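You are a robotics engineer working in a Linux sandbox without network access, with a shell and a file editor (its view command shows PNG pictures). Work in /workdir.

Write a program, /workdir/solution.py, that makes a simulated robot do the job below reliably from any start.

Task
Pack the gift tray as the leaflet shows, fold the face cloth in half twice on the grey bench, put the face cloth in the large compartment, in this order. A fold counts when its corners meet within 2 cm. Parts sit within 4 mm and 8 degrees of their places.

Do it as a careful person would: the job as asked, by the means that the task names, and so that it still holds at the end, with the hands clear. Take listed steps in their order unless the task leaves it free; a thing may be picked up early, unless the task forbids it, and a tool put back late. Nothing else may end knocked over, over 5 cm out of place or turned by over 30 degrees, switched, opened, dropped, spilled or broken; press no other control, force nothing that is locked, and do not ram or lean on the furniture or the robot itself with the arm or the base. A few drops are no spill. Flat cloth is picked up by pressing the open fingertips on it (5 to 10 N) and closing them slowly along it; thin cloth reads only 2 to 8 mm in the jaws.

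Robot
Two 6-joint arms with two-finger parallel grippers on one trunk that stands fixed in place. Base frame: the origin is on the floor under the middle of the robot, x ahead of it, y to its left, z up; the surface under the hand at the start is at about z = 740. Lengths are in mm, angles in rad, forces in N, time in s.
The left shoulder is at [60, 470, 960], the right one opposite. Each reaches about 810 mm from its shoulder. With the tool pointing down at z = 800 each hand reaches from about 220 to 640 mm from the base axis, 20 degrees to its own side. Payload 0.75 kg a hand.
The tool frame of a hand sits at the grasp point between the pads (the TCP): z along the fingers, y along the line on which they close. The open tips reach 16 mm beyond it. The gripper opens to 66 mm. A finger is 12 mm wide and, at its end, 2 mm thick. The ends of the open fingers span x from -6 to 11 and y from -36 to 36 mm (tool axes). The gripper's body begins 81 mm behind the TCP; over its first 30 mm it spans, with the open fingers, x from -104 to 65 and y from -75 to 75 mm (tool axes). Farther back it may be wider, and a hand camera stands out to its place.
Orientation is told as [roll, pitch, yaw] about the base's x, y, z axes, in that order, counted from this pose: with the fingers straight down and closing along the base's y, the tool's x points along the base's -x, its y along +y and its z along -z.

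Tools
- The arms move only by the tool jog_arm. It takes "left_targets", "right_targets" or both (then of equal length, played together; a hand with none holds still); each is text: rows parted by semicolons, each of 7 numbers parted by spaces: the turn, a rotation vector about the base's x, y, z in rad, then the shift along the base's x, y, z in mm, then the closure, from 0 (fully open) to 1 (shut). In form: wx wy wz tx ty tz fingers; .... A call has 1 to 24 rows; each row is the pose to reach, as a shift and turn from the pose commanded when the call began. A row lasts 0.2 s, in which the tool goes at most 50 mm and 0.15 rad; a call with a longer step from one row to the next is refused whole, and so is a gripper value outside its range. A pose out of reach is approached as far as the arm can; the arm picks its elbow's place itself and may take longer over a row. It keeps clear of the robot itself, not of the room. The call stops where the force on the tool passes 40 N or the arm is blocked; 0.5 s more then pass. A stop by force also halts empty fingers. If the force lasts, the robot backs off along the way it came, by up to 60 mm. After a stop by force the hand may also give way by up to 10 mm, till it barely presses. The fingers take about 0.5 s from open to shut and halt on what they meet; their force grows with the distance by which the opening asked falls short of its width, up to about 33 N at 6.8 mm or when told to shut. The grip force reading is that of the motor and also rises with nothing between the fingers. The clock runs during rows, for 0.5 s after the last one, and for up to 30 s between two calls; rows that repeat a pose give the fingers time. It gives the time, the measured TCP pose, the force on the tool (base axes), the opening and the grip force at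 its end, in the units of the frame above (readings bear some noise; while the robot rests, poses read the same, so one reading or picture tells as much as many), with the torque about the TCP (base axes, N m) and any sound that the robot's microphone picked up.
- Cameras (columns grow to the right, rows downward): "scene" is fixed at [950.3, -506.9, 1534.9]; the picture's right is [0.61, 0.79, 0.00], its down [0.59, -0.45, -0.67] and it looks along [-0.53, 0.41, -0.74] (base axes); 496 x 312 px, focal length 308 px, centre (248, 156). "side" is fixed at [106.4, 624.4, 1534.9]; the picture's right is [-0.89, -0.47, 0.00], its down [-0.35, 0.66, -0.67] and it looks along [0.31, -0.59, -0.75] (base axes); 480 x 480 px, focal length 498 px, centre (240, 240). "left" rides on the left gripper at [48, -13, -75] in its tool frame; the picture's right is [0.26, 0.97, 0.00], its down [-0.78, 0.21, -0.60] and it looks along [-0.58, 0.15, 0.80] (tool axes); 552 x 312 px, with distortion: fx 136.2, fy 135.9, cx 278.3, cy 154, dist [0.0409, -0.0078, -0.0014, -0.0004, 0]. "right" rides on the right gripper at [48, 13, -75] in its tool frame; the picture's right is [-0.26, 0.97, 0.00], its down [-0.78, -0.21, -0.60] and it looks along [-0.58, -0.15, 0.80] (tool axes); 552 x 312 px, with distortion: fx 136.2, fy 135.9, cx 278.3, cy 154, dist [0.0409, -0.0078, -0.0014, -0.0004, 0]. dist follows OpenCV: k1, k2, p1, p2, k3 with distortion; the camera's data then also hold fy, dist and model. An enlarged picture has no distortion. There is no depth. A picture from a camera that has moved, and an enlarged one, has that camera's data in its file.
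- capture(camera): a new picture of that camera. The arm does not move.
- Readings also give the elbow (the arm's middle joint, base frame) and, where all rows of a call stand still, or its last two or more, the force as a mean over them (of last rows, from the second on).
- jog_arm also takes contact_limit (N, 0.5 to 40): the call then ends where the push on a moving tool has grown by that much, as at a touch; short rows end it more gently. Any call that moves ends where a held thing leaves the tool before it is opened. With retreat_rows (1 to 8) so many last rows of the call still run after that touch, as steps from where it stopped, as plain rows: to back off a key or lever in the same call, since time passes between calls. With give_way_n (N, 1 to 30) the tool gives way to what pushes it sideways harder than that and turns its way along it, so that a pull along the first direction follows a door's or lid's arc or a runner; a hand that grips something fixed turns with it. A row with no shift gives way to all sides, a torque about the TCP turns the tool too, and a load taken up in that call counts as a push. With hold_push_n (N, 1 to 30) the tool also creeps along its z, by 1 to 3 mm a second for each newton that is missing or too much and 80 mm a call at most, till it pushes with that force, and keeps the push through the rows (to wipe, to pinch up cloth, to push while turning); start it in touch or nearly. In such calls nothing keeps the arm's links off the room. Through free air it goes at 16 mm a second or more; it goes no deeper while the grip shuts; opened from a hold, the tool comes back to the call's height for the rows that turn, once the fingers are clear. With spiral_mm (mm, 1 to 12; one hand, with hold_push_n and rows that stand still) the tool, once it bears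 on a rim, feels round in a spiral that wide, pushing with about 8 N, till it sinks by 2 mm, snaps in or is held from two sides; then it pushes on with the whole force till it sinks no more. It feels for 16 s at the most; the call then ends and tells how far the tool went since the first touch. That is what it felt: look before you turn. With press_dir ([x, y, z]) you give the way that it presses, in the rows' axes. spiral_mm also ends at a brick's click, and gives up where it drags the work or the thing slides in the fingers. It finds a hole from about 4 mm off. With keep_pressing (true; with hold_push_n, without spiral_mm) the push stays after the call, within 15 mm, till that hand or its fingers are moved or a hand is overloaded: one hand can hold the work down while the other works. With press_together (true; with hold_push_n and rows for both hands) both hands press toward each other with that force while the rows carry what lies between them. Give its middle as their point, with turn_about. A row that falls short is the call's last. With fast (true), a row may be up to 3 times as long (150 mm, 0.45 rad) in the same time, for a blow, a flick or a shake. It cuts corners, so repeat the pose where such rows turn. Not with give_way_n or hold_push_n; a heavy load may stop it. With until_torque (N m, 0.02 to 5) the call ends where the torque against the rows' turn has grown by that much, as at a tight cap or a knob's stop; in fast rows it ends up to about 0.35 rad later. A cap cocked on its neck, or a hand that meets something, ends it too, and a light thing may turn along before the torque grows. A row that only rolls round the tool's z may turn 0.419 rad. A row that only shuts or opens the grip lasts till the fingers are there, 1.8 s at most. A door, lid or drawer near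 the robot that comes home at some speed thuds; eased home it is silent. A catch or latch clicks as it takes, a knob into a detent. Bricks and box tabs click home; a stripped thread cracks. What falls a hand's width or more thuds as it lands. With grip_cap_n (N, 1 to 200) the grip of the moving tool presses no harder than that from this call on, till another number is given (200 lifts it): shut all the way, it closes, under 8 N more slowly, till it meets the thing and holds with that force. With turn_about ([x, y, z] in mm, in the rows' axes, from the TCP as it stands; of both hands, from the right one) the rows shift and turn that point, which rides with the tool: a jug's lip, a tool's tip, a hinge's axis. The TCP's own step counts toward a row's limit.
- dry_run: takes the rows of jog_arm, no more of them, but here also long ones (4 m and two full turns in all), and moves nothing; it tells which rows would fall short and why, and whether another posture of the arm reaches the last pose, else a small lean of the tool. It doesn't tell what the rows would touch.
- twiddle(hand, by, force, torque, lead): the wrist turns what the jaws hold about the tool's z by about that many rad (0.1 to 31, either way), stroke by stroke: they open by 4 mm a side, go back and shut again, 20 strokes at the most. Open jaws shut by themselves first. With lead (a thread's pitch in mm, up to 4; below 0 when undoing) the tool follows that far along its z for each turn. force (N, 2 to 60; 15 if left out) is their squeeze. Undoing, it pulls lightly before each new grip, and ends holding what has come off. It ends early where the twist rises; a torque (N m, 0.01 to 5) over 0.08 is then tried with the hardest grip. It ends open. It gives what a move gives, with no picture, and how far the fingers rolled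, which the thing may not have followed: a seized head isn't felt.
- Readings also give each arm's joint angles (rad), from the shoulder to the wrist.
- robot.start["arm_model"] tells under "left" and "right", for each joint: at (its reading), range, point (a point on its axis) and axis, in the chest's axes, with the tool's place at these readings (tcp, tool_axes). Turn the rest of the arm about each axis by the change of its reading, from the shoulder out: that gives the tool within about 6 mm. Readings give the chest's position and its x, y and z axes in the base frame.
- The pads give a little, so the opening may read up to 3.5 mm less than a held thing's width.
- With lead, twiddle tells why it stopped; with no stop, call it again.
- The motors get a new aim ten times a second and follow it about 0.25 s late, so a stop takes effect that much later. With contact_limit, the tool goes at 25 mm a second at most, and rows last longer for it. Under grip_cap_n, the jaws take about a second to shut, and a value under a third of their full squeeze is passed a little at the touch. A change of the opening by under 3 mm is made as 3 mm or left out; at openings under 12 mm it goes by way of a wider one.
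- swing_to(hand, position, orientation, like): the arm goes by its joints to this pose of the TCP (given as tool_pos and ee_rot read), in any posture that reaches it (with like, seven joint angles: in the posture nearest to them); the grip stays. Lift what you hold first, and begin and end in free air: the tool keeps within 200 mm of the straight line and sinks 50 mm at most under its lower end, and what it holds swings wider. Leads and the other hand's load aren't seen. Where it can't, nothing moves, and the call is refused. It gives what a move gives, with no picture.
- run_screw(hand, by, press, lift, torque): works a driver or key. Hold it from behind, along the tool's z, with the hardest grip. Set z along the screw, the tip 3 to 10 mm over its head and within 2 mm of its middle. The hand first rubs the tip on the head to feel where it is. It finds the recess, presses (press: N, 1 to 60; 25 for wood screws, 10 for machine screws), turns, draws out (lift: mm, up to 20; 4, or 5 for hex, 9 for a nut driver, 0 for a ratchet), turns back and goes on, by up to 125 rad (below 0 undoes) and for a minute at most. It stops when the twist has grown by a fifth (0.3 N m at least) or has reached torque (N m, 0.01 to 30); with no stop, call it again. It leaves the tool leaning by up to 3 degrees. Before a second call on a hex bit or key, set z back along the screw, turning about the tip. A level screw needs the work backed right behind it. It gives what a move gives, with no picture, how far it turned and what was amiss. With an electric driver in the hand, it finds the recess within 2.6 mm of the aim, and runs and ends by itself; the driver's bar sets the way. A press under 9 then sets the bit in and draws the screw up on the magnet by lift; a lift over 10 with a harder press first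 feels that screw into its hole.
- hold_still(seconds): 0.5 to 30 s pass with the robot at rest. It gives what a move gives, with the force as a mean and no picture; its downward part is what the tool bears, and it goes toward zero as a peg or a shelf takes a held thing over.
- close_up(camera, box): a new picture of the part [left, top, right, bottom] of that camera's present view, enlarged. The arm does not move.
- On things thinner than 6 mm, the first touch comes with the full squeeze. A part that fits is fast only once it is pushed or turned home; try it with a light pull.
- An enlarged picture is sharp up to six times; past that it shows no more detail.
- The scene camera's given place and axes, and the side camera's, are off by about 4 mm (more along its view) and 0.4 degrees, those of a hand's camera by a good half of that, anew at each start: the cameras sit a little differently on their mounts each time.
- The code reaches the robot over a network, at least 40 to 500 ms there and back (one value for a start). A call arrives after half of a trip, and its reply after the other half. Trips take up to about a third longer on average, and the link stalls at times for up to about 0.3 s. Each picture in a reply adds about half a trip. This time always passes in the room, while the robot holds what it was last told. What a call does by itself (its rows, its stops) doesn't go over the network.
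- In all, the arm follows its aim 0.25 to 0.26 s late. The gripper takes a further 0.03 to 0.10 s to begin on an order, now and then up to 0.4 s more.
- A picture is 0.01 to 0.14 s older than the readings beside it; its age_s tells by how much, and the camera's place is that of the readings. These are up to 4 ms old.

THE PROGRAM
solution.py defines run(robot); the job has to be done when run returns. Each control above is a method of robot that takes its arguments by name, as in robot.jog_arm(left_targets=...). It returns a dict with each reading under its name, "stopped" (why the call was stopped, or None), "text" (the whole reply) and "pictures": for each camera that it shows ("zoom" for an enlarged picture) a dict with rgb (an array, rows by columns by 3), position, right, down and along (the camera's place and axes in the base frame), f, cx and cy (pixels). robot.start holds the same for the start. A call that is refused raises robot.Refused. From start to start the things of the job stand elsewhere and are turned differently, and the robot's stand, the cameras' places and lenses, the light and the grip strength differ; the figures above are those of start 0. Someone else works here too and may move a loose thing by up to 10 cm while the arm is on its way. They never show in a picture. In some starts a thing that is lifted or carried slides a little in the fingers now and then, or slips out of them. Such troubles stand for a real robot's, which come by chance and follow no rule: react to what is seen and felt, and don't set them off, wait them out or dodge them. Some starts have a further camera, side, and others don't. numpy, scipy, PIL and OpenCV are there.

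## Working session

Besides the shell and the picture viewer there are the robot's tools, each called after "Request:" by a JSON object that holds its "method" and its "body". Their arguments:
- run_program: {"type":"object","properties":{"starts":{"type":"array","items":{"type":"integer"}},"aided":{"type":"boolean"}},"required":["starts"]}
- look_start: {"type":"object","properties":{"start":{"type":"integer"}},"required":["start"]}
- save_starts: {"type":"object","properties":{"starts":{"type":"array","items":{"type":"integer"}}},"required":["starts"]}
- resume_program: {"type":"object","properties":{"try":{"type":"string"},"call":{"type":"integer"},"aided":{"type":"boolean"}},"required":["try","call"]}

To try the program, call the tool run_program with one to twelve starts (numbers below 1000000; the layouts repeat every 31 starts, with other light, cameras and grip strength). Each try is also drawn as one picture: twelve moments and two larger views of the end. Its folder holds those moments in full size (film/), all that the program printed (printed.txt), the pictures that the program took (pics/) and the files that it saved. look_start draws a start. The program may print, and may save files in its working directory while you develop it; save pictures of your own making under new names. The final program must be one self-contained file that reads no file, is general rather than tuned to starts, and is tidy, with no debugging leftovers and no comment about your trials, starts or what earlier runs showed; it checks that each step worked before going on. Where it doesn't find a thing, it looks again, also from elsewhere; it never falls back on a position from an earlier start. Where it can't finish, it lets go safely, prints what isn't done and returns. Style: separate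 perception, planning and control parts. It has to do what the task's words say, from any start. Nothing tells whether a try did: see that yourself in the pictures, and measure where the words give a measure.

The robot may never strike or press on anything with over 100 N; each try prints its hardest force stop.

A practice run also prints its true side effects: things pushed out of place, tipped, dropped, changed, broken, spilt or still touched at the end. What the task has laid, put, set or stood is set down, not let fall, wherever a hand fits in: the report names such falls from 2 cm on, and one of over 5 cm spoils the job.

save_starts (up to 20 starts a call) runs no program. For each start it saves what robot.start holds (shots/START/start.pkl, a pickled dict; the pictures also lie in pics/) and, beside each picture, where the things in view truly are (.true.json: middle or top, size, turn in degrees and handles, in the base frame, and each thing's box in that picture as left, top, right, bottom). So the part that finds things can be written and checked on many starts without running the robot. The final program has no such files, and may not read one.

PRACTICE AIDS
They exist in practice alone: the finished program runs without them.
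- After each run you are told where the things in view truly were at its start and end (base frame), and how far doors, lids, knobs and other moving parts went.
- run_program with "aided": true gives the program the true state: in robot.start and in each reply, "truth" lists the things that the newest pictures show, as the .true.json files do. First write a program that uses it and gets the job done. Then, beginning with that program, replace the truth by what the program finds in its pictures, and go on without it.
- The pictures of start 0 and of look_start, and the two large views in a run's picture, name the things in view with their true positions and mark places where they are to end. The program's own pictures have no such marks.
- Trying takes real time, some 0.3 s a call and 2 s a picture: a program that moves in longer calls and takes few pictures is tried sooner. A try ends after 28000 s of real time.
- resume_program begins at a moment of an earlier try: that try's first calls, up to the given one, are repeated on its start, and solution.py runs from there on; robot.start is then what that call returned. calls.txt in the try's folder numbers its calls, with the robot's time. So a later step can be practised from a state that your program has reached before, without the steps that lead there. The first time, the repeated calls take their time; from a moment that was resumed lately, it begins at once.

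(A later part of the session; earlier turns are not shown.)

Request:
{"method": "run_program", "body": {"starts": [9,10,12,13,16,17,18,19,20,21,25,30], "aided": true}}

```text
start 9: the program ran to its end; ended at 456 s after 350 calls; force stops 0; side effects: none; picture: runs/052_start9/film.png
truly, at the start (base frame, mm): soap dish middle [407.0, 22.0, 749.0], turned -84.0 degrees; slatted rack middle [389.0, 317.0, 751.0], turned -159.0 degrees; guest soap middle [448.0, 138.0, 751.0], turned 48.0 degrees; tea light middle [479.0, 419.0, 752.0], turned -105.0 degrees; tea light middle [522.0, 243.0, 752.0], turned 82.0 degrees; face cloth middle [490.0, -44.0, 761.0], its own corners [[516.0, 13.0, 743.0], [415.0, -31.0, 743.0], [496.0, -185.0, 743.0], [597.0, 5.0, 744.0]], 37% lying open; grey bench top [682.0, -52.0, 740.0], turned -90.0 degrees; large compartment top [527.0, -352.0, 744.0], turned -90.0 degrees; gift tray middle [477.0, -352.0, 754.0], turned -90.0 degrees
truly, at the end (base frame, mm): soap dish middle [445.0, -331.0, 759.0], turned -89.0 degrees; slatted rack middle [389.0, 317.0, 751.0], turned -159.0 degrees; guest soap middle [448.0, 138.0, 751.0], turned 48.0 degrees; tea light middle [479.0, 419.0, 752.0], turned -105.0 degrees; tea light middle [522.0, 243.0, 752.0], turned 82.0 degrees; face cloth middle [568.0, -231.0, 758.0], its own corners [[426.0, -275.0, 753.0], [476.0, -319.0, 769.0], [596.0, -216.0, 743.0], [586.0, -75.0, 745.0]], 54% lying open; grey bench top [682.0, -52.0, 740.0], turned -90.0 degrees; large compartment top [592.0, -328.0, 744.0], turned -91.0 degrees; gift tray middle [542.0, -328.0, 754.0], turned -91.0 degrees

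start 10: the program ran to its end; ended at 503 s after 362 calls; force stops 0; side effects: none; picture: runs/052_start10/film.png
truly, at the start (base frame, mm): soap dish middle [321.0, 80.0, 749.0], turned -39.0 degrees; slatted rack middle [342.0, 378.0, 751.0], turned 63.0 degrees; guest soap middle [438.0, 294.0, 751.0], turned -176.0 degrees; tea light middle [539.0, 431.0, 752.0], turned 85.0 degrees; tea light middle [344.0, 278.0, 752.0], turned 116.0 degrees; face cloth middle [441.0, -60.0, 762.0], its own corners [[445.0, 18.0, 748.0], [388.0, -65.0, 743.0], [463.0, -201.0, 743.0], [512.0, 20.0, 744.0]], 33% lying open; grey bench top [632.0, -52.0, 740.0], turned -90.0 degrees; large compartment top [477.0, -352.0, 744.0], turned -90.0 degrees; gift tray middle [427.0, -352.0, 754.0], turned -90.0 degrees
truly, at the end (base frame, mm): soap dish middle [337.0, -358.0, 756.0], turned -90.0 degrees; slatted rack middle [339.0, -359.0, 763.0], turned -90.0 degrees; guest soap middle [336.0, -358.0, 785.0], turned 91.0 degrees; tea light middle [336.0, -276.0, 756.0], turned 26.0 degrees; tea light middle [336.0, -436.0, 756.0], turned 89.0 degrees; face cloth middle [478.0, -353.0, 757.0], its own corners [[546.0, -286.0, 747.0], [541.0, -299.0, 772.0], [543.0, -283.0, 759.0], [541.0, -284.0, 753.0]], 27% lying open; grey bench top [632.0, -52.0, 740.0], turned -90.0 degrees; large compartment top [479.0, -354.0, 744.0], turned -90.0 degrees; gift tray middle [429.0, -354.0, 754.0], turned -90.0 degrees

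start 12: the program ran to its end; ended at 507 s after 364 calls; force stops 0; side effects: none; picture: runs/052_start12/film.png
truly, at the start (base frame, mm): soap dish middle [387.0, 22.0, 749.0], turned -8.0 degrees; slatted rack middle [424.0, 271.0, 751.0], turned -164.0 degrees; guest soap middle [395.0, 113.0, 751.0], turned 79.0 degrees; tea light middle [575.0, 26.0, 752.0], turned 81.0 degrees; tea light middle [581.0, 264.0, 752.0], turned 93.0 degrees; face cloth middle [522.0, -113.0, 762.0], its own corners [[543.0, -42.0, 748.0], [466.0, -111.0, 743.0], [516.0, -254.0, 743.0], [605.0, -50.0, 746.0]], 33% lying open; grey bench top [682.0, -152.0, 740.0], turned -90.0 degrees; large compartment top [527.0, -452.0, 744.0], turned -90.0 degrees; gift tray middle [477.0, -452.0, 754.0], turned -90.0 degrees
truly, at the end (base frame, mm): soap dish middle [384.0, -453.0, 753.0], turned 89.0 degrees; slatted rack middle [386.0, -455.0, 759.0], turned 89.0 degrees; guest soap middle [385.0, -453.0, 782.0], turned 90.0 degrees; tea light middle [384.0, -373.0, 756.0], turned 53.0 degrees; tea light middle [383.0, -531.0, 756.0], turned -147.0 degrees; face cloth middle [528.0, -457.0, 757.0], its own corners [[594.0, -398.0, 747.0], [593.0, -401.0, 769.0], [601.0, -389.0, 758.0], [592.0, -390.0, 753.0]], 28% lying open; grey bench top [682.0, -152.0, 740.0], turned -90.0 degrees; large compartment top [528.0, -452.0, 744.0], turned -90.0 degrees; gift tray middle [478.0, -452.0, 754.0], turned -90.0 degrees

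start 13: the program ran to its end; ended at 639 s after 436 calls; force stops 0; side effects: none; picture: runs/052_start13/film.png
truly, at the start (base frame, mm): soap dish middle [351.0, 146.0, 749.0], turned -165.0 degrees; slatted rack middle [507.0, 177.0, 751.0], turned 100.0 degrees; guest soap middle [541.0, 319.0, 751.0], turned -126.0 degrees; tea light middle [429.0, 360.0, 752.0], turned -122.0 degrees; tea light middle [338.0, -3.0, 752.0], turned 3.0 degrees; face cloth middle [408.0, -130.0, 760.0], its own corners [[426.0, -57.0, 749.0], [350.0, -125.0, 743.0], [396.0, -271.0, 743.0], [487.0, -63.0, 745.0]], 34% lying open; grey bench top [632.0, -102.0, 740.0], turned -90.0 degrees; large compartment top [477.0, -402.0, 744.0], turned -90.0 degrees; gift leaflet middle [701.0, -41.0, 873.0], turned -97.0 degrees; gift tray middle [427.0, -402.0, 754.0], turned -90.0 degrees
truly, at the end (base frame, mm): soap dish middle [332.0, -403.0, 753.0], turned 90.0 degrees; slatted rack middle [332.0, -403.0, 759.0], turned 90.0 degrees; guest soap middle [333.0, -404.0, 782.0], turned 90.0 degrees; tea light middle [331.0, -481.0, 756.0], turned 17.0 degrees; tea light middle [333.0, -323.0, 756.0], turned 33.0 degrees; face cloth middle [474.0, -401.0, 757.0], its own corners [[543.0, -340.0, 747.0], [543.0, -346.0, 766.0], [545.0, -333.0, 757.0], [536.0, -336.0, 753.0]], 26% lying open; large compartment top [476.0, -403.0, 744.0], turned -90.0 degrees; gift tray middle [426.0, -402.0, 754.0], turned -90.0 degrees

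start 16: the program ran to its end; ended at 618 s after 373 calls; force stops 0; side effects: none; picture: runs/052_start16/film.png
truly, at the start (base frame, mm): soap dish middle [515.0, 110.0, 749.0], turned -140.0 degrees; slatted rack middle [444.0, 419.0, 751.0], turned -107.0 degrees; guest soap middle [424.0, 260.0, 751.0], turned -41.0 degrees; tea light middle [318.0, 69.0, 752.0], turned -60.0 degrees; tea light middle [341.0, 145.0, 752.0], turned 164.0 degrees; face cloth middle [519.0, -56.0, 761.0], its own corners [[530.0, 21.0, 747.0], [461.0, -53.0, 743.0], [518.0, -198.0, 743.0], [595.0, 15.0, 744.0]], 35% lying open; grey bench top [632.0, -52.0, 740.0], turned -90.0 degrees; large compartment top [477.0, -352.0, 744.0], turned -90.0 degrees; gift tray middle [427.0, -352.0, 754.0], turned -90.0 degrees
truly, at the end (base frame, mm): soap dish middle [337.0, -353.0, 753.0], turned -90.0 degrees; slatted rack middle [335.0, -355.0, 759.0], turned 90.0 degrees; guest soap middle [337.0, -353.0, 782.0], turned -90.0 degrees; tea light middle [335.0, -273.0, 756.0], turned -31.0 degrees; tea light middle [335.0, -433.0, 756.0], turned 134.0 degrees; face cloth middle [479.0, -354.0, 757.0], its own corners [[546.0, -290.0, 747.0], [552.0, -306.0, 772.0], [540.0, -282.0, 759.0], [543.0, -284.0, 754.0]], 27% lying open; grey bench top [632.0, -52.0, 740.0], turned -90.0 degrees; large compartment top [479.0, -352.0, 744.0], turned -90.0 degrees; gift tray middle [429.0, -352.0, 754.0], turned -90.0 degrees

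start 17: the program ran to its end; ended at 626 s after 423 calls; force stops 0; side effects: none; picture: runs/052_start17/film.png
truly, at the start (base frame, mm): soap dish middle [379.0, 116.0, 749.0], turned -85.0 degrees; slatted rack middle [579.0, 144.0, 751.0], turned -46.0 degrees; guest soap middle [327.0, 271.0, 751.0], turned -138.0 degrees; tea light middle [536.0, 360.0, 752.0], turned 98.0 degrees; tea light middle [508.0, 261.0, 752.0], turned 3.0 degrees; face cloth middle [512.0, -18.0, 760.0], its own corners [[496.0, 57.0, 743.0], [458.0, -31.0, 743.0], [549.0, -155.0, 743.0], [570.0, 74.0, 743.0]], 33% lying open; grey bench top [682.0, -52.0, 740.0], turned -90.0 degrees; large compartment top [527.0, -352.0, 744.0], turned -90.0 degrees; gift tray middle [477.0, -352.0, 754.0], turned -90.0 degrees
truly, at the end (base frame, mm): soap dish middle [381.0, -353.0, 753.0], turned -90.0 degrees; slatted rack middle [383.0, -354.0, 759.0], turned -90.0 degrees; guest soap middle [384.0, -353.0, 782.0], turned 90.0 degrees; tea light middle [382.0, -434.0, 756.0], turned -141.0 degrees; tea light middle [382.0, -273.0, 756.0], turned -27.0 degrees; face cloth middle [522.0, -354.0, 757.0], its own corners [[595.0, -288.0, 748.0], [592.0, -303.0, 773.0], [582.0, -289.0, 763.0], [589.0, -290.0, 754.0]], 26% lying open; grey bench top [682.0, -52.0, 740.0], turned -90.0 degrees; large compartment top [526.0, -353.0, 744.0], turned -90.0 degrees; gift tray middle [476.0, -353.0, 754.0], turned -90.0 degrees

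start 18: the program ran to its end; ended at 1087 s after 591 calls; force stops 1, the hardest at 40 N; side effects: none; picture: runs/052_start18/film.png
truly, at the start (base frame, mm): soap dish middle [323.0, 127.0, 749.0], turned -18.0 degrees; slatted rack middle [437.0, 370.0, 751.0], turned -61.0 degrees; guest soap middle [455.0, 173.0, 751.0], turned -90.0 degrees; tea light middle [292.0, 402.0, 752.0], turned -151.0 degrees; tea light middle [441.0, 271.0, 752.0], turned 175.0 degrees; face cloth middle [419.0, -99.0, 760.0], its own corners [[464.0, -39.0, 743.0], [363.0, -73.0, 743.0], [353.0, -234.0, 743.0], [523.0, -68.0, 743.0]], 37% lying open; grey bench top [632.0, -102.0, 740.0], turned -90.0 degrees; large compartment top [477.0, -402.0, 744.0], turned -90.0 degrees
truly, at the end (base frame, mm): soap dish middle [334.0, -403.0, 753.0], turned -90.0 degrees; slatted rack middle [334.0, -404.0, 759.0], turned -91.0 degrees; guest soap middle [335.0, -404.0, 782.0], turned -90.0 degrees; tea light middle [333.0, -324.0, 756.0], turned 150.0 degrees; tea light middle [332.0, -482.0, 756.0], turned -36.0 degrees; face cloth middle [435.0, 9.0, 757.0], its own corners [[574.0, -51.0, 743.0], [444.0, 74.0, 743.0], [423.0, -32.0, 743.0], [405.0, -29.0, 745.0]], 38% lying open; grey bench top [632.0, -102.0, 740.0], turned -90.0 degrees; large compartment top [477.0, -402.0, 744.0], turned -90.0 degrees; gift tray middle [427.0, -403.0, 754.0], turned -90.0 degrees

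start 19: the program ran to its end; ended at 646 s after 458 calls; force stops 0; side effects: none; picture: runs/052_start19/film.png
truly, at the start (base frame, mm): soap dish middle [316.0, 34.0, 749.0], turned -151.0 degrees; slatted rack middle [325.0, 321.0, 751.0], turned -46.0 degrees; guest soap middle [489.0, 91.0, 751.0], turned -90.0 degrees; tea light middle [367.0, 130.0, 752.0], turned -31.0 degrees; tea light middle [471.0, 227.0, 752.0], turned -129.0 degrees; face cloth middle [503.0, -129.0, 761.0], its own corners [[527.0, -54.0, 744.0], [449.0, -121.0, 743.0], [481.0, -269.0, 743.0], [602.0, -74.0, 745.0]], 34% lying open; grey bench top [632.0, -102.0, 740.0], turned -90.0 degrees; large compartment top [477.0, -402.0, 744.0], turned -90.0 degrees; gift tray middle [427.0, -402.0, 754.0], turned -90.0 degrees
truly, at the end (base frame, mm): soap dish middle [323.0, -405.0, 753.0], turned -91.0 degrees; slatted rack middle [324.0, -403.0, 759.0], turned -91.0 degrees; guest soap middle [324.0, -403.0, 782.0], turned -91.0 degrees; tea light middle [321.0, -484.0, 756.0], turned 115.0 degrees; tea light middle [324.0, -324.0, 756.0], turned -161.0 degrees; face cloth middle [465.0, -406.0, 756.0], its own corners [[528.0, -335.0, 747.0], [532.0, -355.0, 766.0], [521.0, -330.0, 762.0], [526.0, -330.0, 756.0]], 27% lying open; grey bench top [632.0, -102.0, 740.0], turned -90.0 degrees; large compartment top [466.0, -406.0, 744.0], turned -91.0 degrees; gift tray middle [416.0, -405.0, 754.0], turned -91.0 degrees

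start 20: the program ran to its end; ended at 597 s after 436 calls; force stops 0; side effects: none; picture: runs/052_start20/film.png
truly, at the start (base frame, mm): soap dish middle [435.0, 368.0, 749.0], turned -65.0 degrees; slatted rack middle [316.0, 386.0, 751.0], turned 32.0 degrees; guest soap middle [438.0, 120.0, 751.0], turned -105.0 degrees; tea light middle [308.0, 168.0, 752.0], turned 154.0 degrees; tea light middle [447.0, 236.0, 752.0], turned 174.0 degrees; face cloth middle [401.0, -76.0, 761.0], its own corners [[419.0, -1.0, 747.0], [347.0, -74.0, 743.0], [394.0, -218.0, 743.0], [488.0, -10.0, 745.0]], 33% lying open; grey bench top [632.0, -102.0, 740.0], turned -90.0 degrees; large compartment top [477.0, -402.0, 744.0], turned -90.0 degrees
truly, at the end (base frame, mm): soap dish middle [336.0, -403.0, 753.0], turned -90.0 degrees; slatted rack middle [336.0, -403.0, 759.0], turned -90.0 degrees; guest soap middle [337.0, -402.0, 782.0], turned -90.0 degrees; tea light middle [337.0, -324.0, 756.0], turned 153.0 degrees; tea light middle [338.0, -482.0, 756.0], turned -30.0 degrees; face cloth middle [474.0, -402.0, 759.0], its own corners [[532.0, -331.0, 747.0], [523.0, -343.0, 767.0], [540.0, -326.0, 759.0], [539.0, -337.0, 753.0]], 26% lying open; grey bench top [632.0, -102.0, 740.0], turned -90.0 degrees; large compartment top [480.0, -402.0, 744.0], turned -90.0 degrees; gift tray middle [430.0, -402.0, 754.0], turned -90.0 degrees

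start 21: the program ran to its end; ended at 363 s after 200 calls; force stops 0; side effects: none; picture: runs/052_start21/film.png
truly, at the start (base frame, mm): soap dish middle [291.0, 317.0, 749.0], turned 97.0 degrees; slatted rack middle [424.0, 365.0, 751.0], turned -14.0 degrees; guest soap middle [508.0, 270.0, 751.0], turned -166.0 degrees; tea light middle [290.0, 114.0, 752.0], turned -175.0 degrees; tea light middle [362.0, 540.0, 752.0], turned 62.0 degrees; face cloth middle [446.0, 37.0, 762.0], its own corners [[481.0, 110.0, 743.0], [399.0, 52.0, 743.0], [407.0, -98.0, 743.0], [548.0, 76.0, 745.0]], 32% lying open; grey bench top [632.0, -2.0, 740.0], turned -90.0 degrees; large compartment top [477.0, -302.0, 744.0], turned -90.0 degrees; gift tray middle [427.0, -302.0, 754.0], turned -90.0 degrees
truly, at the end (base frame, mm): soap dish middle [435.0, -62.0, 759.0], turned 4.0 degrees; slatted rack middle [438.0, -7.0, 775.0], turned -177.0 degrees; guest soap middle [508.0, 270.0, 751.0], turned -166.0 degrees; tea light middle [290.0, 114.0, 752.0], turned -175.0 degrees; tea light middle [362.0, 540.0, 752.0], turned 62.0 degrees; face cloth middle [448.0, 37.0, 758.0], its own corners [[478.0, 115.0, 747.0], [399.0, 53.0, 743.0], [406.0, -97.0, 742.0], [552.0, 78.0, 745.0]], 33% lying open; grey bench top [632.0, -2.0, 740.0], turned -90.0 degrees; large compartment top [473.0, -304.0, 744.0], turned -90.0 degrees; gift tray middle [423.0, -304.0, 754.0], turned -90.0 degrees

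start 25: the program ran to its end; ended at 658 s after 375 calls; force stops 0; side effects: none; picture: runs/052_start25/film.png
truly, at the start (base frame, mm): soap dish middle [311.0, 480.0, 749.0], turned -169.0 degrees; slatted rack middle [440.0, 468.0, 751.0], turned -159.0 degrees; guest soap middle [295.0, 333.0, 751.0], turned 45.0 degrees; tea light middle [329.0, 180.0, 752.0], turned 113.0 degrees; tea light middle [525.0, 267.0, 752.0], turned 110.0 degrees; face cloth middle [406.0, 72.0, 762.0], its own corners [[447.0, 137.0, 744.0], [359.0, 91.0, 743.0], [370.0, -66.0, 743.0], [507.0, 110.0, 744.0]], 33% lying open; grey bench top [632.0, 48.0, 740.0], turned -90.0 degrees; large compartment top [477.0, -252.0, 744.0], turned -90.0 degrees; gift tray middle [427.0, -252.0, 754.0], turned -90.0 degrees
truly, at the end (base frame, mm): soap dish middle [334.0, -254.0, 753.0], turned 90.0 degrees; slatted rack middle [334.0, -255.0, 759.0], turned 90.0 degrees; guest soap middle [333.0, -255.0, 782.0], turned -89.0 degrees; tea light middle [334.0, -334.0, 759.0], turned 84.0 degrees; tea light middle [334.0, -174.0, 756.0], turned 50.0 degrees; face cloth middle [476.0, -248.0, 757.0], its own corners [[542.0, -189.0, 747.0], [543.0, -186.0, 766.0], [543.0, -173.0, 759.0], [542.0, -188.0, 753.0]], 26% lying open; grey bench top [632.0, 48.0, 740.0], turned -90.0 degrees; large compartment top [477.0, -253.0, 744.0], turned -90.0 degrees; gift tray middle [427.0, -253.0, 754.0], turned -90.0 degrees

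start 30: the program ran to its end; ended at 638 s after 336 calls; force stops 0; side effects: none; picture: runs/052_start30/film.png
truly, at the start (base frame, mm): soap dish middle [367.0, 389.0, 749.0], turned -85.0 degrees; slatted rack middle [408.0, 211.0, 751.0], turned 93.0 degrees; guest soap middle [325.0, 74.0, 751.0], turned 112.0 degrees; tea light middle [513.0, 113.0, 752.0], turned -150.0 degrees; tea light middle [562.0, 316.0, 752.0], turned -9.0 degrees; face cloth middle [537.0, -23.0, 762.0], its own corners [[566.0, 43.0, 745.0], [483.0, -14.0, 743.0], [516.0, -162.0, 743.0], [630.0, 30.0, 744.0]], 33% lying open; grey bench top [682.0, -52.0, 740.0], turned -90.0 degrees; large compartment top [527.0, -352.0, 744.0], turned -90.0 degrees; gift tray middle [477.0, -352.0, 754.0], turned -90.0 degrees
truly, at the end (base frame, mm): soap dish middle [384.0, -351.0, 753.0], turned -90.0 degrees; slatted rack middle [383.0, -352.0, 759.0], turned 89.0 degrees; guest soap middle [381.0, -356.0, 782.0], turned 90.0 degrees; tea light middle [382.0, -433.0, 756.0], turned -179.0 degrees; tea light middle [383.0, -272.0, 756.0], turned -69.0 degrees; face cloth middle [528.0, -347.0, 757.0], its own corners [[601.0, -284.0, 748.0], [580.0, -295.0, 769.0], [596.0, -276.0, 759.0], [598.0, -281.0, 753.0]], 26% lying open; grey bench top [682.0, -52.0, 740.0], turned -90.0 degrees; large compartment top [527.0, -352.0, 744.0], turned -90.0 degrees; gift tray middle [477.0, -352.0, 754.0], turned -90.0 degrees
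```

```bash
cd /workdir; for s in 9 10 12 13 16 17 18 19 20 21 25 30; do echo "== $s $(tail -1 runs/052_start$s/out.txt)"; grep -E "TROUBLE|ALL DONE|Error|LOST|REVIEW|FAILED" runs/052_start$s/out.txt | cut -c1-110 | head -12; grep -E "^STATE|^  box" runs/052_start$s/out.txt | cut -c1-130; done
```

```text
== 9 real 1274 sim 455
LOST soap dish [519.92 -56.62 815.98   0.8    0.12   0.13] 60.2
LOST soap dish [504.82 -92.71 817.4    0.78   0.07   0.07] 59.8
LOST soap dish [525.4  -74.55 819.93   0.76   0.09   0.1 ] 60.2
LOST soap dish [541.27 -69.54 830.27   0.74   0.17   0.16] 59.8
TROUBLE the soap dish is not in its place
== 10 real 1018 sim 503
ALL DONE
STATE0   n241 t313 [[445, 18, 748], [388, -65, 743], [463, -201, 743], [512, 20, 744]] 0.33 798.0
  box 39008.0 [142.85 285.17] 0.9341317365269461
STATE1   n310 t421 [[399, 72, 743], [367, -201, 743], [376, -194, 754], [394, 73, 753]] 0.51 758.0 | r [324.9 -59.1 986.4] o65.7 F
  box 20158.0 [146.14 144.7 ] 1.0
STATE2   n333 t460 [399, 59, 743] rel [[-5, 1, 6], [-2, 4, 12], [-10, -7, 25]] 0.26 779.0 SPREAD 14 | r [301.   -9.6 980.6] o66.0 
  box 20583.0 [144.27 147.62] 1.0
STATE2   n349 t490 [546, -286, 747] rel [[-5, 2, 6], [-3, 3, 12], [-5, -13, 25]] 0.27 779.0 SPREAD 16 | r [ 463.8 -351.3  988.8] o
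== 12 real 993 sim 507
ALL DONE
STATE0   n253 t318 [[543, -42, 748], [466, -111, 743], [516, -254, 743], [605, -50, 746]] 0.33 799.0
  box 38386.0 [139.88 289.46] 1.0
STATE1   n318 t433 [[449, 77, 744], [426, -195, 743], [428, -185, 750], [446, 82, 753]] 0.5 769.0 | l [ 299.7  247.2 1033.6] o29.6
  box 21123.0 [149.5  147.91] 1.0
STATE2   n339 t470 [448, 68, 743] rel [[-2, 5, 5], [7, 9, 10], [-6, 3, 23]] 0.27 777.0 SPREAD 14 | l [ 298.4  248.7 1035.8] o29.6 
  box 21104.0 [149.56 149.06] 1.0
STATE2   n356 t500 [594, -398, 747] rel [[-2, 8, 6], [7, 9, 11], [-1, -3, 22]] 0.28 778.0 SPREAD 14 | l [ 297.9  248.6 1037.1] o29
== 13 real 1127 sim 639
ALL DONE
STATE0   n319 t431 [[426, -57, 749], [350, -125, 743], [396, -271, 743], [487, -63, 745]] 0.34 798.0
  box 39537.0 [143.53 290.13] 1.0
STATE1   n388 t553 [[390, 76, 743], [370, -196, 744], [379, -187, 754], [383, 81, 753]] 0.51 758.0 | r [328.9 -57.2 989.8] o66.0 F
  box 21045.0 [147.71 151.08] 0.9911347517730497
STATE2   n411 t595 [387, 67, 743] rel [[-7, 5, 5], [2, 10, 10], [-4, 4, 18]] 0.26 775.0 SPREAD 10 | r [299.2  -4.6 981.2] o65.0 Fz
  box 20929.0 [146.85 148.95] 0.7736185383244206
STATE2   n428 t631 [543, -340, 747] rel [[-7, 4, 6], [2, 7, 10], [0, -6, 19]] 0.26 777.0 SPREAD 13 | r [ 463.6 -404.4  990.1] o66.
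== 16 real 1125 sim 618
LOST soap dish [294.3  -60.82 785.98  -1.24  -0.04   0.08] 57.0
ALL DONE
STATE0   n258 t419 [[530, 21, 747], [461, -53, 743], [518, -198, 743], [595, 15, 744]] 0.35 798.0
  box 38088.0 [139.43 289.66] 1.0
STATE1   n326 t533 [[414, 60, 743], [369, -209, 743], [370, -194, 751], [411, 67, 753]] 0.5 774.0 | l [ 300.5  247.  1032.8] o29.7
  box 21717.0 [152.42 154.44] 1.0
STATE2   n349 t578 [410, 55, 743] rel [[-3, 7, 6], [-8, 14, 11], [3, -13, 25]] 0.28 787.0 SPREAD 29 | l [ 298.8  248.7 1035.4] o29
  box 21652.0 [155.02 150.2 ] 0.7644991212653779
STATE2   n365 t609 [546, -290, 747] rel [[-3, 6, 7], [-6, 8, 12], [6, -16, 25]] 0.27 782.0 SPREAD 27 | l [ 299.4  249.7 1036.4] o2
== 17 real 1192 sim 626
ALL DONE
STATE0   n292 t387 [[496, 57, 743], [458, -31, 743], [549, -155, 743], [570, 74, 743]] 0.33 798.0
  box 39904.0 [147.36 286.48] 1.0
STATE1   n379 t546 [[464, 63, 744], [425, -207, 743], [420, -190, 767], [457, 54, 751]] 0.52 768.0 | l [ 299.9  246.6 1036.6] o29.
  box 20786.0 [154.83 144.21] 1.0
STATE2   n399 t584 [462, 54, 743] rel [[-5, -8, 6], [-11, -1, 15], [-7, -13, 27]] 0.26 782.0 SPREAD 15 | l [ 298.   248.3 1038.4] 
  box 20494.0 [150.73 143.83] 0.953405017921147
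STATE2   n415 t618 [595, -288, 748] rel [[-6, -2, 6], [-13, -1, 15], [-3, -15, 25]] 0.26 785.0 SPREAD 17 | l [ 297.4  248.9 1040. 
== 18 real 1801 sim 1087
FAILED   n461 t808 [[421, -103, 944], [413, 36, 1004], [383, 36, 754], [403, -186, 759]] 0.19 1014.0 | l [ 404
FAILED   n465 t818 [[452, -139, 746], [420, 42, 767], [384, 43, 742], [368, -197, 743]] 0.35 786.0 | l [412.8 
    if s.n > LIMIT[0] or time.time() - s.t0 > LIMIT[1]: raise RuntimeError('debug limit')
RuntimeError: debug limit
STATE0   n250 t392 [[464, -39, 743], [363, -73, 743], [353, -234, 743], [523, -68, 743]] 0.37 797.0
  box 29010.0 [174.31 271.86] 0.7882496940024479
  box 29048.0 [174.41 270.81] 0.7990196078431373
STATE1   n346 t574 [[370, 104, 743], [305, -62, 743], [397, -153, 744], [339, -2, 743]] 0.38 783.0 | l [ 300.6  249.2 1029.4] o29.
STATE0   n364 t617 [[527, 39, 743], [407, -58, 744], [576, -50, 747], [508, 28, 759]] 0.37 786.0 | l [ 299.3  251.1 1031.1] o29.9 
STATE0   n468 t822 [[453, -139, 746], [420, 60, 756], [382, 41, 743], [368, -197, 743]] 0.37 786.0 | l [412.8  44.3 827.2] o44.6 F
  box 34872.0 [134.35 316.99] 1.0
  box 34862.0 [133.64 316.  ] 0.9544895448954489
STATE1   n549 t995 [[364, -159, 748], [409, 105, 755], [352, 140, 745], [328, -90, 743]] 0.45 770.0 | l [ 299.   247.3 1028.5] o29
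STATE0   n567 t1038 [[561, -63, 743], [583, -8, 743], [504, -8, 743], [470, -8, 744]] 0.28 791.0 | l [ 297.7  249.3 1031.2] o29.9 
== 19 real 1126 sim 646
ALL DONE
STATE0   n343 t450 [[527, -54, 744], [449, -121, 743], [481, -269, 743], [602, -74, 745]] 0.34 798.0
  box 38700.0 [144.38 287.44] 0.8216867469879519
STATE1   n413 t567 [[379, 72, 744], [354, -200, 743], [349, -189, 749], [377, 79, 753]] 0.5 776.0 | l [ 299.8  248.4 1030.9] o29.9
  box 21286.0 [148.71 154.31] 0.8442477876106195
STATE2   n434 t602 [377, 69, 743] rel [[-2, 6, 8], [-7, 9, 15], [2, -17, 18]] 0.27 785.0 SPREAD 28 | l [ 299.7  251.1 1033.3] o29.
  box 21193.0 [149.58 151.91] 0.9911504424778761
STATE2   n450 t638 [528, -335, 747] rel [[-2, 5, 9], [-7, 5, 15], [4, -20, 19]] 0.27 783.0 SPREAD 27 | l [ 299.6  251.2 1034.2] o2
== 20 real 1124 sim 597
LOST soap dish [ 330.61 -404.76  773.96    1.55    0.     -0.02] 48.6
LOST slatted rack [282.52 -16.27 797.44   1.56  -0.    -0.01] 0.0
ALL DONE
STATE0   n300 t389 [[419, -1, 747], [347, -74, 743], [394, -218, 743], [488, -10, 745]] 0.33 799.0
  box 39644.0 [142.38 290.37] 1.0
STATE1   n386 t521 [[380, 92, 743], [379, -182, 743], [392, -174, 750], [388, 88, 754]] 0.51 763.0 | l [ 300.6  248.2 1028.7] o29.
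  box 20768.0 [146.   153.34] 1.0
STATE2   n407 t554 [383, 81, 743] rel [[11, -3, 6], [14, 6, 12], [-10, -6, 20]] 0.26 797.0 SPREAD 27 | l [ 299.8  249.1 1028.2] o2
  box 20037.0 [142.58 146.11] 0.9341864716636198
STATE2   n423 t584 [532, -331, 747] rel [[7, -6, 6], [8, 5, 12], [-9, -12, 20]] 0.26 791.0 SPREAD 24 | l [ 300.1  249.7 1028.8] o2
== 21 real 518 sim 363
LOST slatted rack [ 326.61 -311.03  830.77    1.54   -0.      0.01] 47.8
LOST slatted rack [435.18 -19.51 861.95  -0.     0.16  -0.01] 65.8
LOST slatted rack [426.67 -11.74 857.42   0.11   0.09   0.01] 65.8
LOST slatted rack [427.44 -18.62 858.36   0.07   0.04  -0.  ] 65.8
LOST slatted rack [424.15 -11.34 861.09   0.11   0.04   0.01] 65.8
LOST slatted rack [426.14 -19.95 859.2    0.08   0.04   0.  ] 65.8
LOST slatted rack [423.07 -20.98 858.69   0.07   0.04  -0.01] 65.8
TROUBLE the slatted rack is not in its place
== 25 real 1168 sim 658
ALL DONE
STATE0   n237 t397 [[447, 137, 744], [359, 91, 743], [370, -66, 743], [507, 110, 744]] 0.33 799.0
  box 39073.0 [140.62 286.26] 1.0
STATE1   n327 t564 [[404, 177, 744], [392, -99, 743], [397, -85, 760], [403, 173, 755]] 0.51 760.0 | r [332.9  18.7 990.6] o65.9 F
  box 22237.0 [153.7  154.19] 1.0
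STATE2   n348 t608 [405, 162, 743] rel [[-1, -2, 6], [3, 19, 8], [-1, 11, 18]] 0.27 775.0 SPREAD 21 | r [293.4  47.7 975.8] o65.9 
  box 21295.0 [145.85 151.5 ] 1.0
STATE2   n364 t641 [542, -189, 747] rel [[0, 1, 6], [1, 16, 12], [1, 3, 19]] 0.26 776.0 SPREAD 16 | r [ 470.8 -252.4  988.4] o65.9
== 30 real 1187 sim 638
ALL DONE
STATE0   n219 t386 [[566, 43, 745], [483, -14, 743], [516, -162, 743], [630, 30, 744]] 0.33 799.0
  box 38600.0 [140.93 291.78] 1.0
STATE1   n292 t547 [[466, 58, 744], [424, -214, 743], [422, -197, 752], [462, 66, 753]] 0.5 775.0 | r [390.5 -72.1 988.3] o65.8 Fz
  box 20754.0 [143.83 155.26] 1.0
STATE2   n312 t593 [461, 53, 743] rel [[-3, 7, 5], [-7, 15, 10], [-24, -1, 23]] 0.27 781.0 SPREAD 24 | r [352.5 -26.5 980. ] o65.9
  box 20420.0 [140.93 149.69] 1.0
STATE2   n328 t627 [601, -284, 748] rel [[-3, 3, 5], [-5, 8, 11], [-21, -11, 21]] 0.26 786.0 SPREAD 25 | r [ 514.9 -351.9  990.3] 
```

```bash
cd /workdir && grep -v "^ pose" runs/052_start9/out.txt | cut -c1-150 | head -70; ls runs/052_start9/f0[0-9]*.jpg | head -40 | tr '\n' ' '
```

```text
   fit n1 left ['ngers'] q=[0.93] surprise 1
   fit n2 right ['ngers'] q=[0.94] surprise 2
   fit n9 right [' tray'] q=[1.] surprise 1 err [-2.5 -1.4 -0. ]
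   fit n11 right [' tray'] q=[0.99] surprise 1 err [-2.3 -2.  -0. ]
   fit n26 right [' dish'] q=[0.79] surprise 0 err [-0.3 -1.4 -0. ]
  cloth beside 192 602
down     n29 t49 [[516, 14, 743], [415, -31, 743], [496, -185, 743], [597, 5, 744]] 0.37 795.0 | r [484.  -24.4 757.4] o43.9 Fz5
down     n30 t50 [[516, 14, 743], [415, -31, 743], [496, -185, 743], [597, 5, 744]] 0.37 795.0 | r [483.7 -25.6 753.3] o44.2 Fz6
down     n31 t52 [[517, 15, 743], [415, -31, 743], [496, -185, 743], [598, 5, 744]] 0.37 795.0 | r [485.1 -25.6 754.9] o44.2 Fz4
down     n32 t53 [[519, 17, 743], [414, -31, 743], [496, -185, 743], [600, 5, 744]] 0.37 796.0 | r [486.9 -23.7 752.6] o44.2 Fz6
pinched  n34 t58 [[527, 23, 743], [420, -34, 742], [505, -178, 743], [608, 2, 745]] 0.35 795.0 | r [491.  -26.3 750.6] o4.8 Fz5
dragged  n35 t59 [[530, 22, 743], [419, -39, 753], [488, -200, 743], [609, 4, 744]] 0.38 798.0 | r [521.3 -54.  758.9] o4.8 Fz2
open     n36 t61 [[534, 18, 743], [417, -37, 745], [485, -202, 743], [609, 7, 744]] 0.44 791.0 | r [522.1 -54.6 758. ] o60.2 Fz1
free     n37 t63 [[534, 18, 743], [417, -37, 744], [485, -202, 743], [609, 7, 744]] 0.44 792.0 | r [519.9 -56.6 816. ] o60.2 Fz-4
LOST soap dish [519.92 -56.62 815.98   0.8    0.12   0.13] 60.2
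   fit n41 right [' dish'] q=[0.85] surprise 0 err [ 0.6 -0.8 -0. ]
   fit n46 right [' dish'] q=[0.84] surprise 1 err [ 0.1  0.4 -0. ]
  cloth beside 46 316
down     n49 t82 [[534, 18, 743], [417, -37, 744], [485, -202, 743], [609, 7, 744]] 0.43 788.0 | r [487.7 -52.2 756.8] o43.9 Fz5
down     n50 t83 [[536, 17, 743], [417, -36, 744], [485, -202, 743], [609, 7, 744]] 0.43 788.0 | r [490.6 -50.8 755. ] o43.9 Fz4
down     n51 t84 [[536, 17, 743], [417, -35, 744], [485, -202, 743], [609, 7, 744]] 0.43 788.0 | r [489.3 -49.9 754.3] o43.9 Fz5
pinched  n53 t94 [[537, 20, 743], [418, -35, 743], [487, -204, 743], [609, 7, 744]] 0.43 788.0 | r [488.4 -49.9 752.5] o7.5 Fz6
dragged  n54 t96 [[526, 14, 747], [423, -44, 753], [526, -239, 743], [607, 2, 745]] 0.45 785.0 | r [502.4 -88.5 752.2] o7.1 Fz-2
open     n55 t97 [[529, 19, 746], [411, -46, 754], [527, -239, 743], [607, 2, 744]] 0.48 782.0 | r [504.1 -90.9 752.7] o59.8 Fz-2
free     n56 t99 [[525, 24, 743], [411, -46, 754], [527, -239, 743], [607, 2, 744]] 0.49 782.0 | r [504.8 -92.7 817.4] o59.8 Fz-5
LOST soap dish [504.82 -92.71 817.4    0.78   0.07   0.07] 59.8
   fit n60 right [' dish'] q=[0.83] surprise 0 err [-0.4  0.1  0. ]
   fit n65 right [' dish'] q=[0.85] surprise 1 err [-0.8  0.9  0. ]
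  cloth beside 98 397
down     n68 t119 [[524, 25, 743], [410, -46, 754], [527, -239, 743], [607, 2, 744]] 0.49 782.0 | r [475.2 -75.8 758.6] o43.9 Fz3
down     n69 t120 [[524, 25, 743], [410, -46, 753], [527, -239, 743], [607, 2, 744]] 0.49 782.0 | r [476.5 -76.6 756. ] o43.9 Fz4
down     n70 t121 [[524, 26, 743], [409, -44, 745], [527, -239, 743], [607, 2, 744]] 0.49 782.0 | r [479.  -75.8 752.2] o43.9 Fz5
pinched  n72 t127 [[507, 31, 743], [414, -51, 743], [527, -239, 743], [607, 2, 744]] 0.49 782.0 | r [480.9 -74.9 752.5] o11.9 Fz5
dragged  n73 t128 [[511, 28, 743], [457, -59, 744], [530, -239, 743], [650, -11, 744]] 0.47 788.0 | r [525.7 -71.6 760.3] o11.6 Fz1
open     n74 t135 [[513, 45, 743], [446, -50, 744], [530, -239, 743], [652, -11, 744]] 0.5 787.0 | r [527.6 -73.5 754.6] o60.2 Fz0
free     n75 t137 [[513, 45, 743], [442, -48, 744], [530, -239, 743], [652, -11, 744]] 0.51 786.0 | r [525.4 -74.5 819.9] o60.2 Fz-4
LOST soap dish [525.4  -74.55 819.93   0.76   0.09   0.1 ] 60.2
   fit n79 right [' dish'] q=[0.86] surprise 1 err [-2.2  1.2  0. ]
   fit n84 right [' dish'] q=[0.92] surprise 0 err [-2.8  1.2  0. ]
  cloth beside 88 480
down     n87 t157 [[513, 45, 743], [442, -48, 744], [530, -239, 743], [652, -11, 744]] 0.51 786.0 | r [499.6 -70.7 763.4] o43.9 Fz2
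pinched  n89 t162 [[512, 49, 743], [442, -50, 744], [530, -239, 743], [652, -11, 744]] 0.51 786.0 | r [497.8 -70.7 758.1] o5.1 Fz2
dragged  n90 t163 [[512, 43, 743], [481, -64, 743], [532, -238, 743], [676, -23, 744]] 0.5 785.0 | r [542.9 -67.1 772.8] o5.1 Fz1
open     n91 t166 [[512, 44, 743], [481, -64, 743], [532, -238, 743], [676, -23, 744]] 0.5 785.0 | r [545.  -66.6 772.2] o59.8 Fz1
free     n92 t168 [[512, 44, 743], [481, -64, 743], [532, -238, 743], [676, -23, 744]] 0.5 786.0 | r [541.3 -69.5 830.3] o59.8 Fz-1
LOST soap dish [541.27 -69.54 830.27   0.74   0.17   0.16] 59.8
   fit n96 right [' dish'] q=[0.92] surprise 2 err [-6.9  4.4  0. ]
   fit n101 left [' dish'] q=[0.88] surprise 1 err [-5.2  3.6  0. ]
  cloth beside 235 828
  line [ 21.11 -26.64 -76.84   0.03   0.02   0.  ]
   fit n103 left [' dish'] q=[0.81] surprise 4 err [ 1.1 -2.5  0. ]
  line [ 2.36 -1.81 -2.34  0.01 -0.01 -0.04]
   fit n105 left [' dish'] q=[0.79] surprise 1 err [ 0.5 -1.9  0. ]
  line [ 2.93 -2.3   8.52 -0.    0.01 -0.01]
   fit n107 left [' dish'] q=[0.77] surprise 0 err [ 0.5 -1.8  0. ]
  line [-0.67 -0.68  1.37 -0.    0.   -0.  ]
  down left soap dish [-0.55 -0.42 -3.99 -0.    0.   -0.01]
  shut [-0.8  -1.1  -3.39  0.    0.   -0.01] 57.1
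   fit n113 left [' dish'] q=[0.85] surprise 1 err [-0.  -2.1  1.2]
   fit n115 left [' dish'] q=[0.72] surprise 2 err [-0.4 -0.8  0.7]
   fit n115 left [' dish'] q=[0.69] surprise 1 err [-0.4 -1.2  0.7]
   fit n115 left [' dish'] q=[0.68] surprise 0 err [-0.4 -1.5  0.5]
   fit n115 left [' dish'] q=[0.69] surprise 0 err [-0.4 -1.7  0.5]
relay [342.39 -98.   740.  ] [ 0.74  2.75 -3.28  0.01  0.    0.01]
   fit n120 left [' dish'] q=[0.8] surprise 2 err [-1.1  0.7 -2. ]
   fit n123 right [' dish'] q=[0.9] surprise 2 err [-0.3  0.  -1.9]
  cloth beside 256 777
  line [  2.44  -3.86 -83.14  -0.01   0.03   0.  ]
   fit n125 right [' dish'] q=[0.76] surprise 6 err [-0.   0.  -1.9]
  line [-1.42 -3.29  0.68  0.   -0.    0.  ]
runs/052_start9/f001_001.jpg runs/052_start9/f002_002.jpg runs/052_start9/f009_003.jpg runs/052_start9/f011_004.jpg runs/052_start9/f026_005.jpg runs/052_start9/f041_006.jpg runs/052_start9/f046_007.jpg runs/052_start9/f060_008.jpg runs/052_start9/f065_009.jpg runs/052_start9/f079_010.jpg runs/052_start9/f084_011.jpg runs/052_start9/f096_012.jpg 
```

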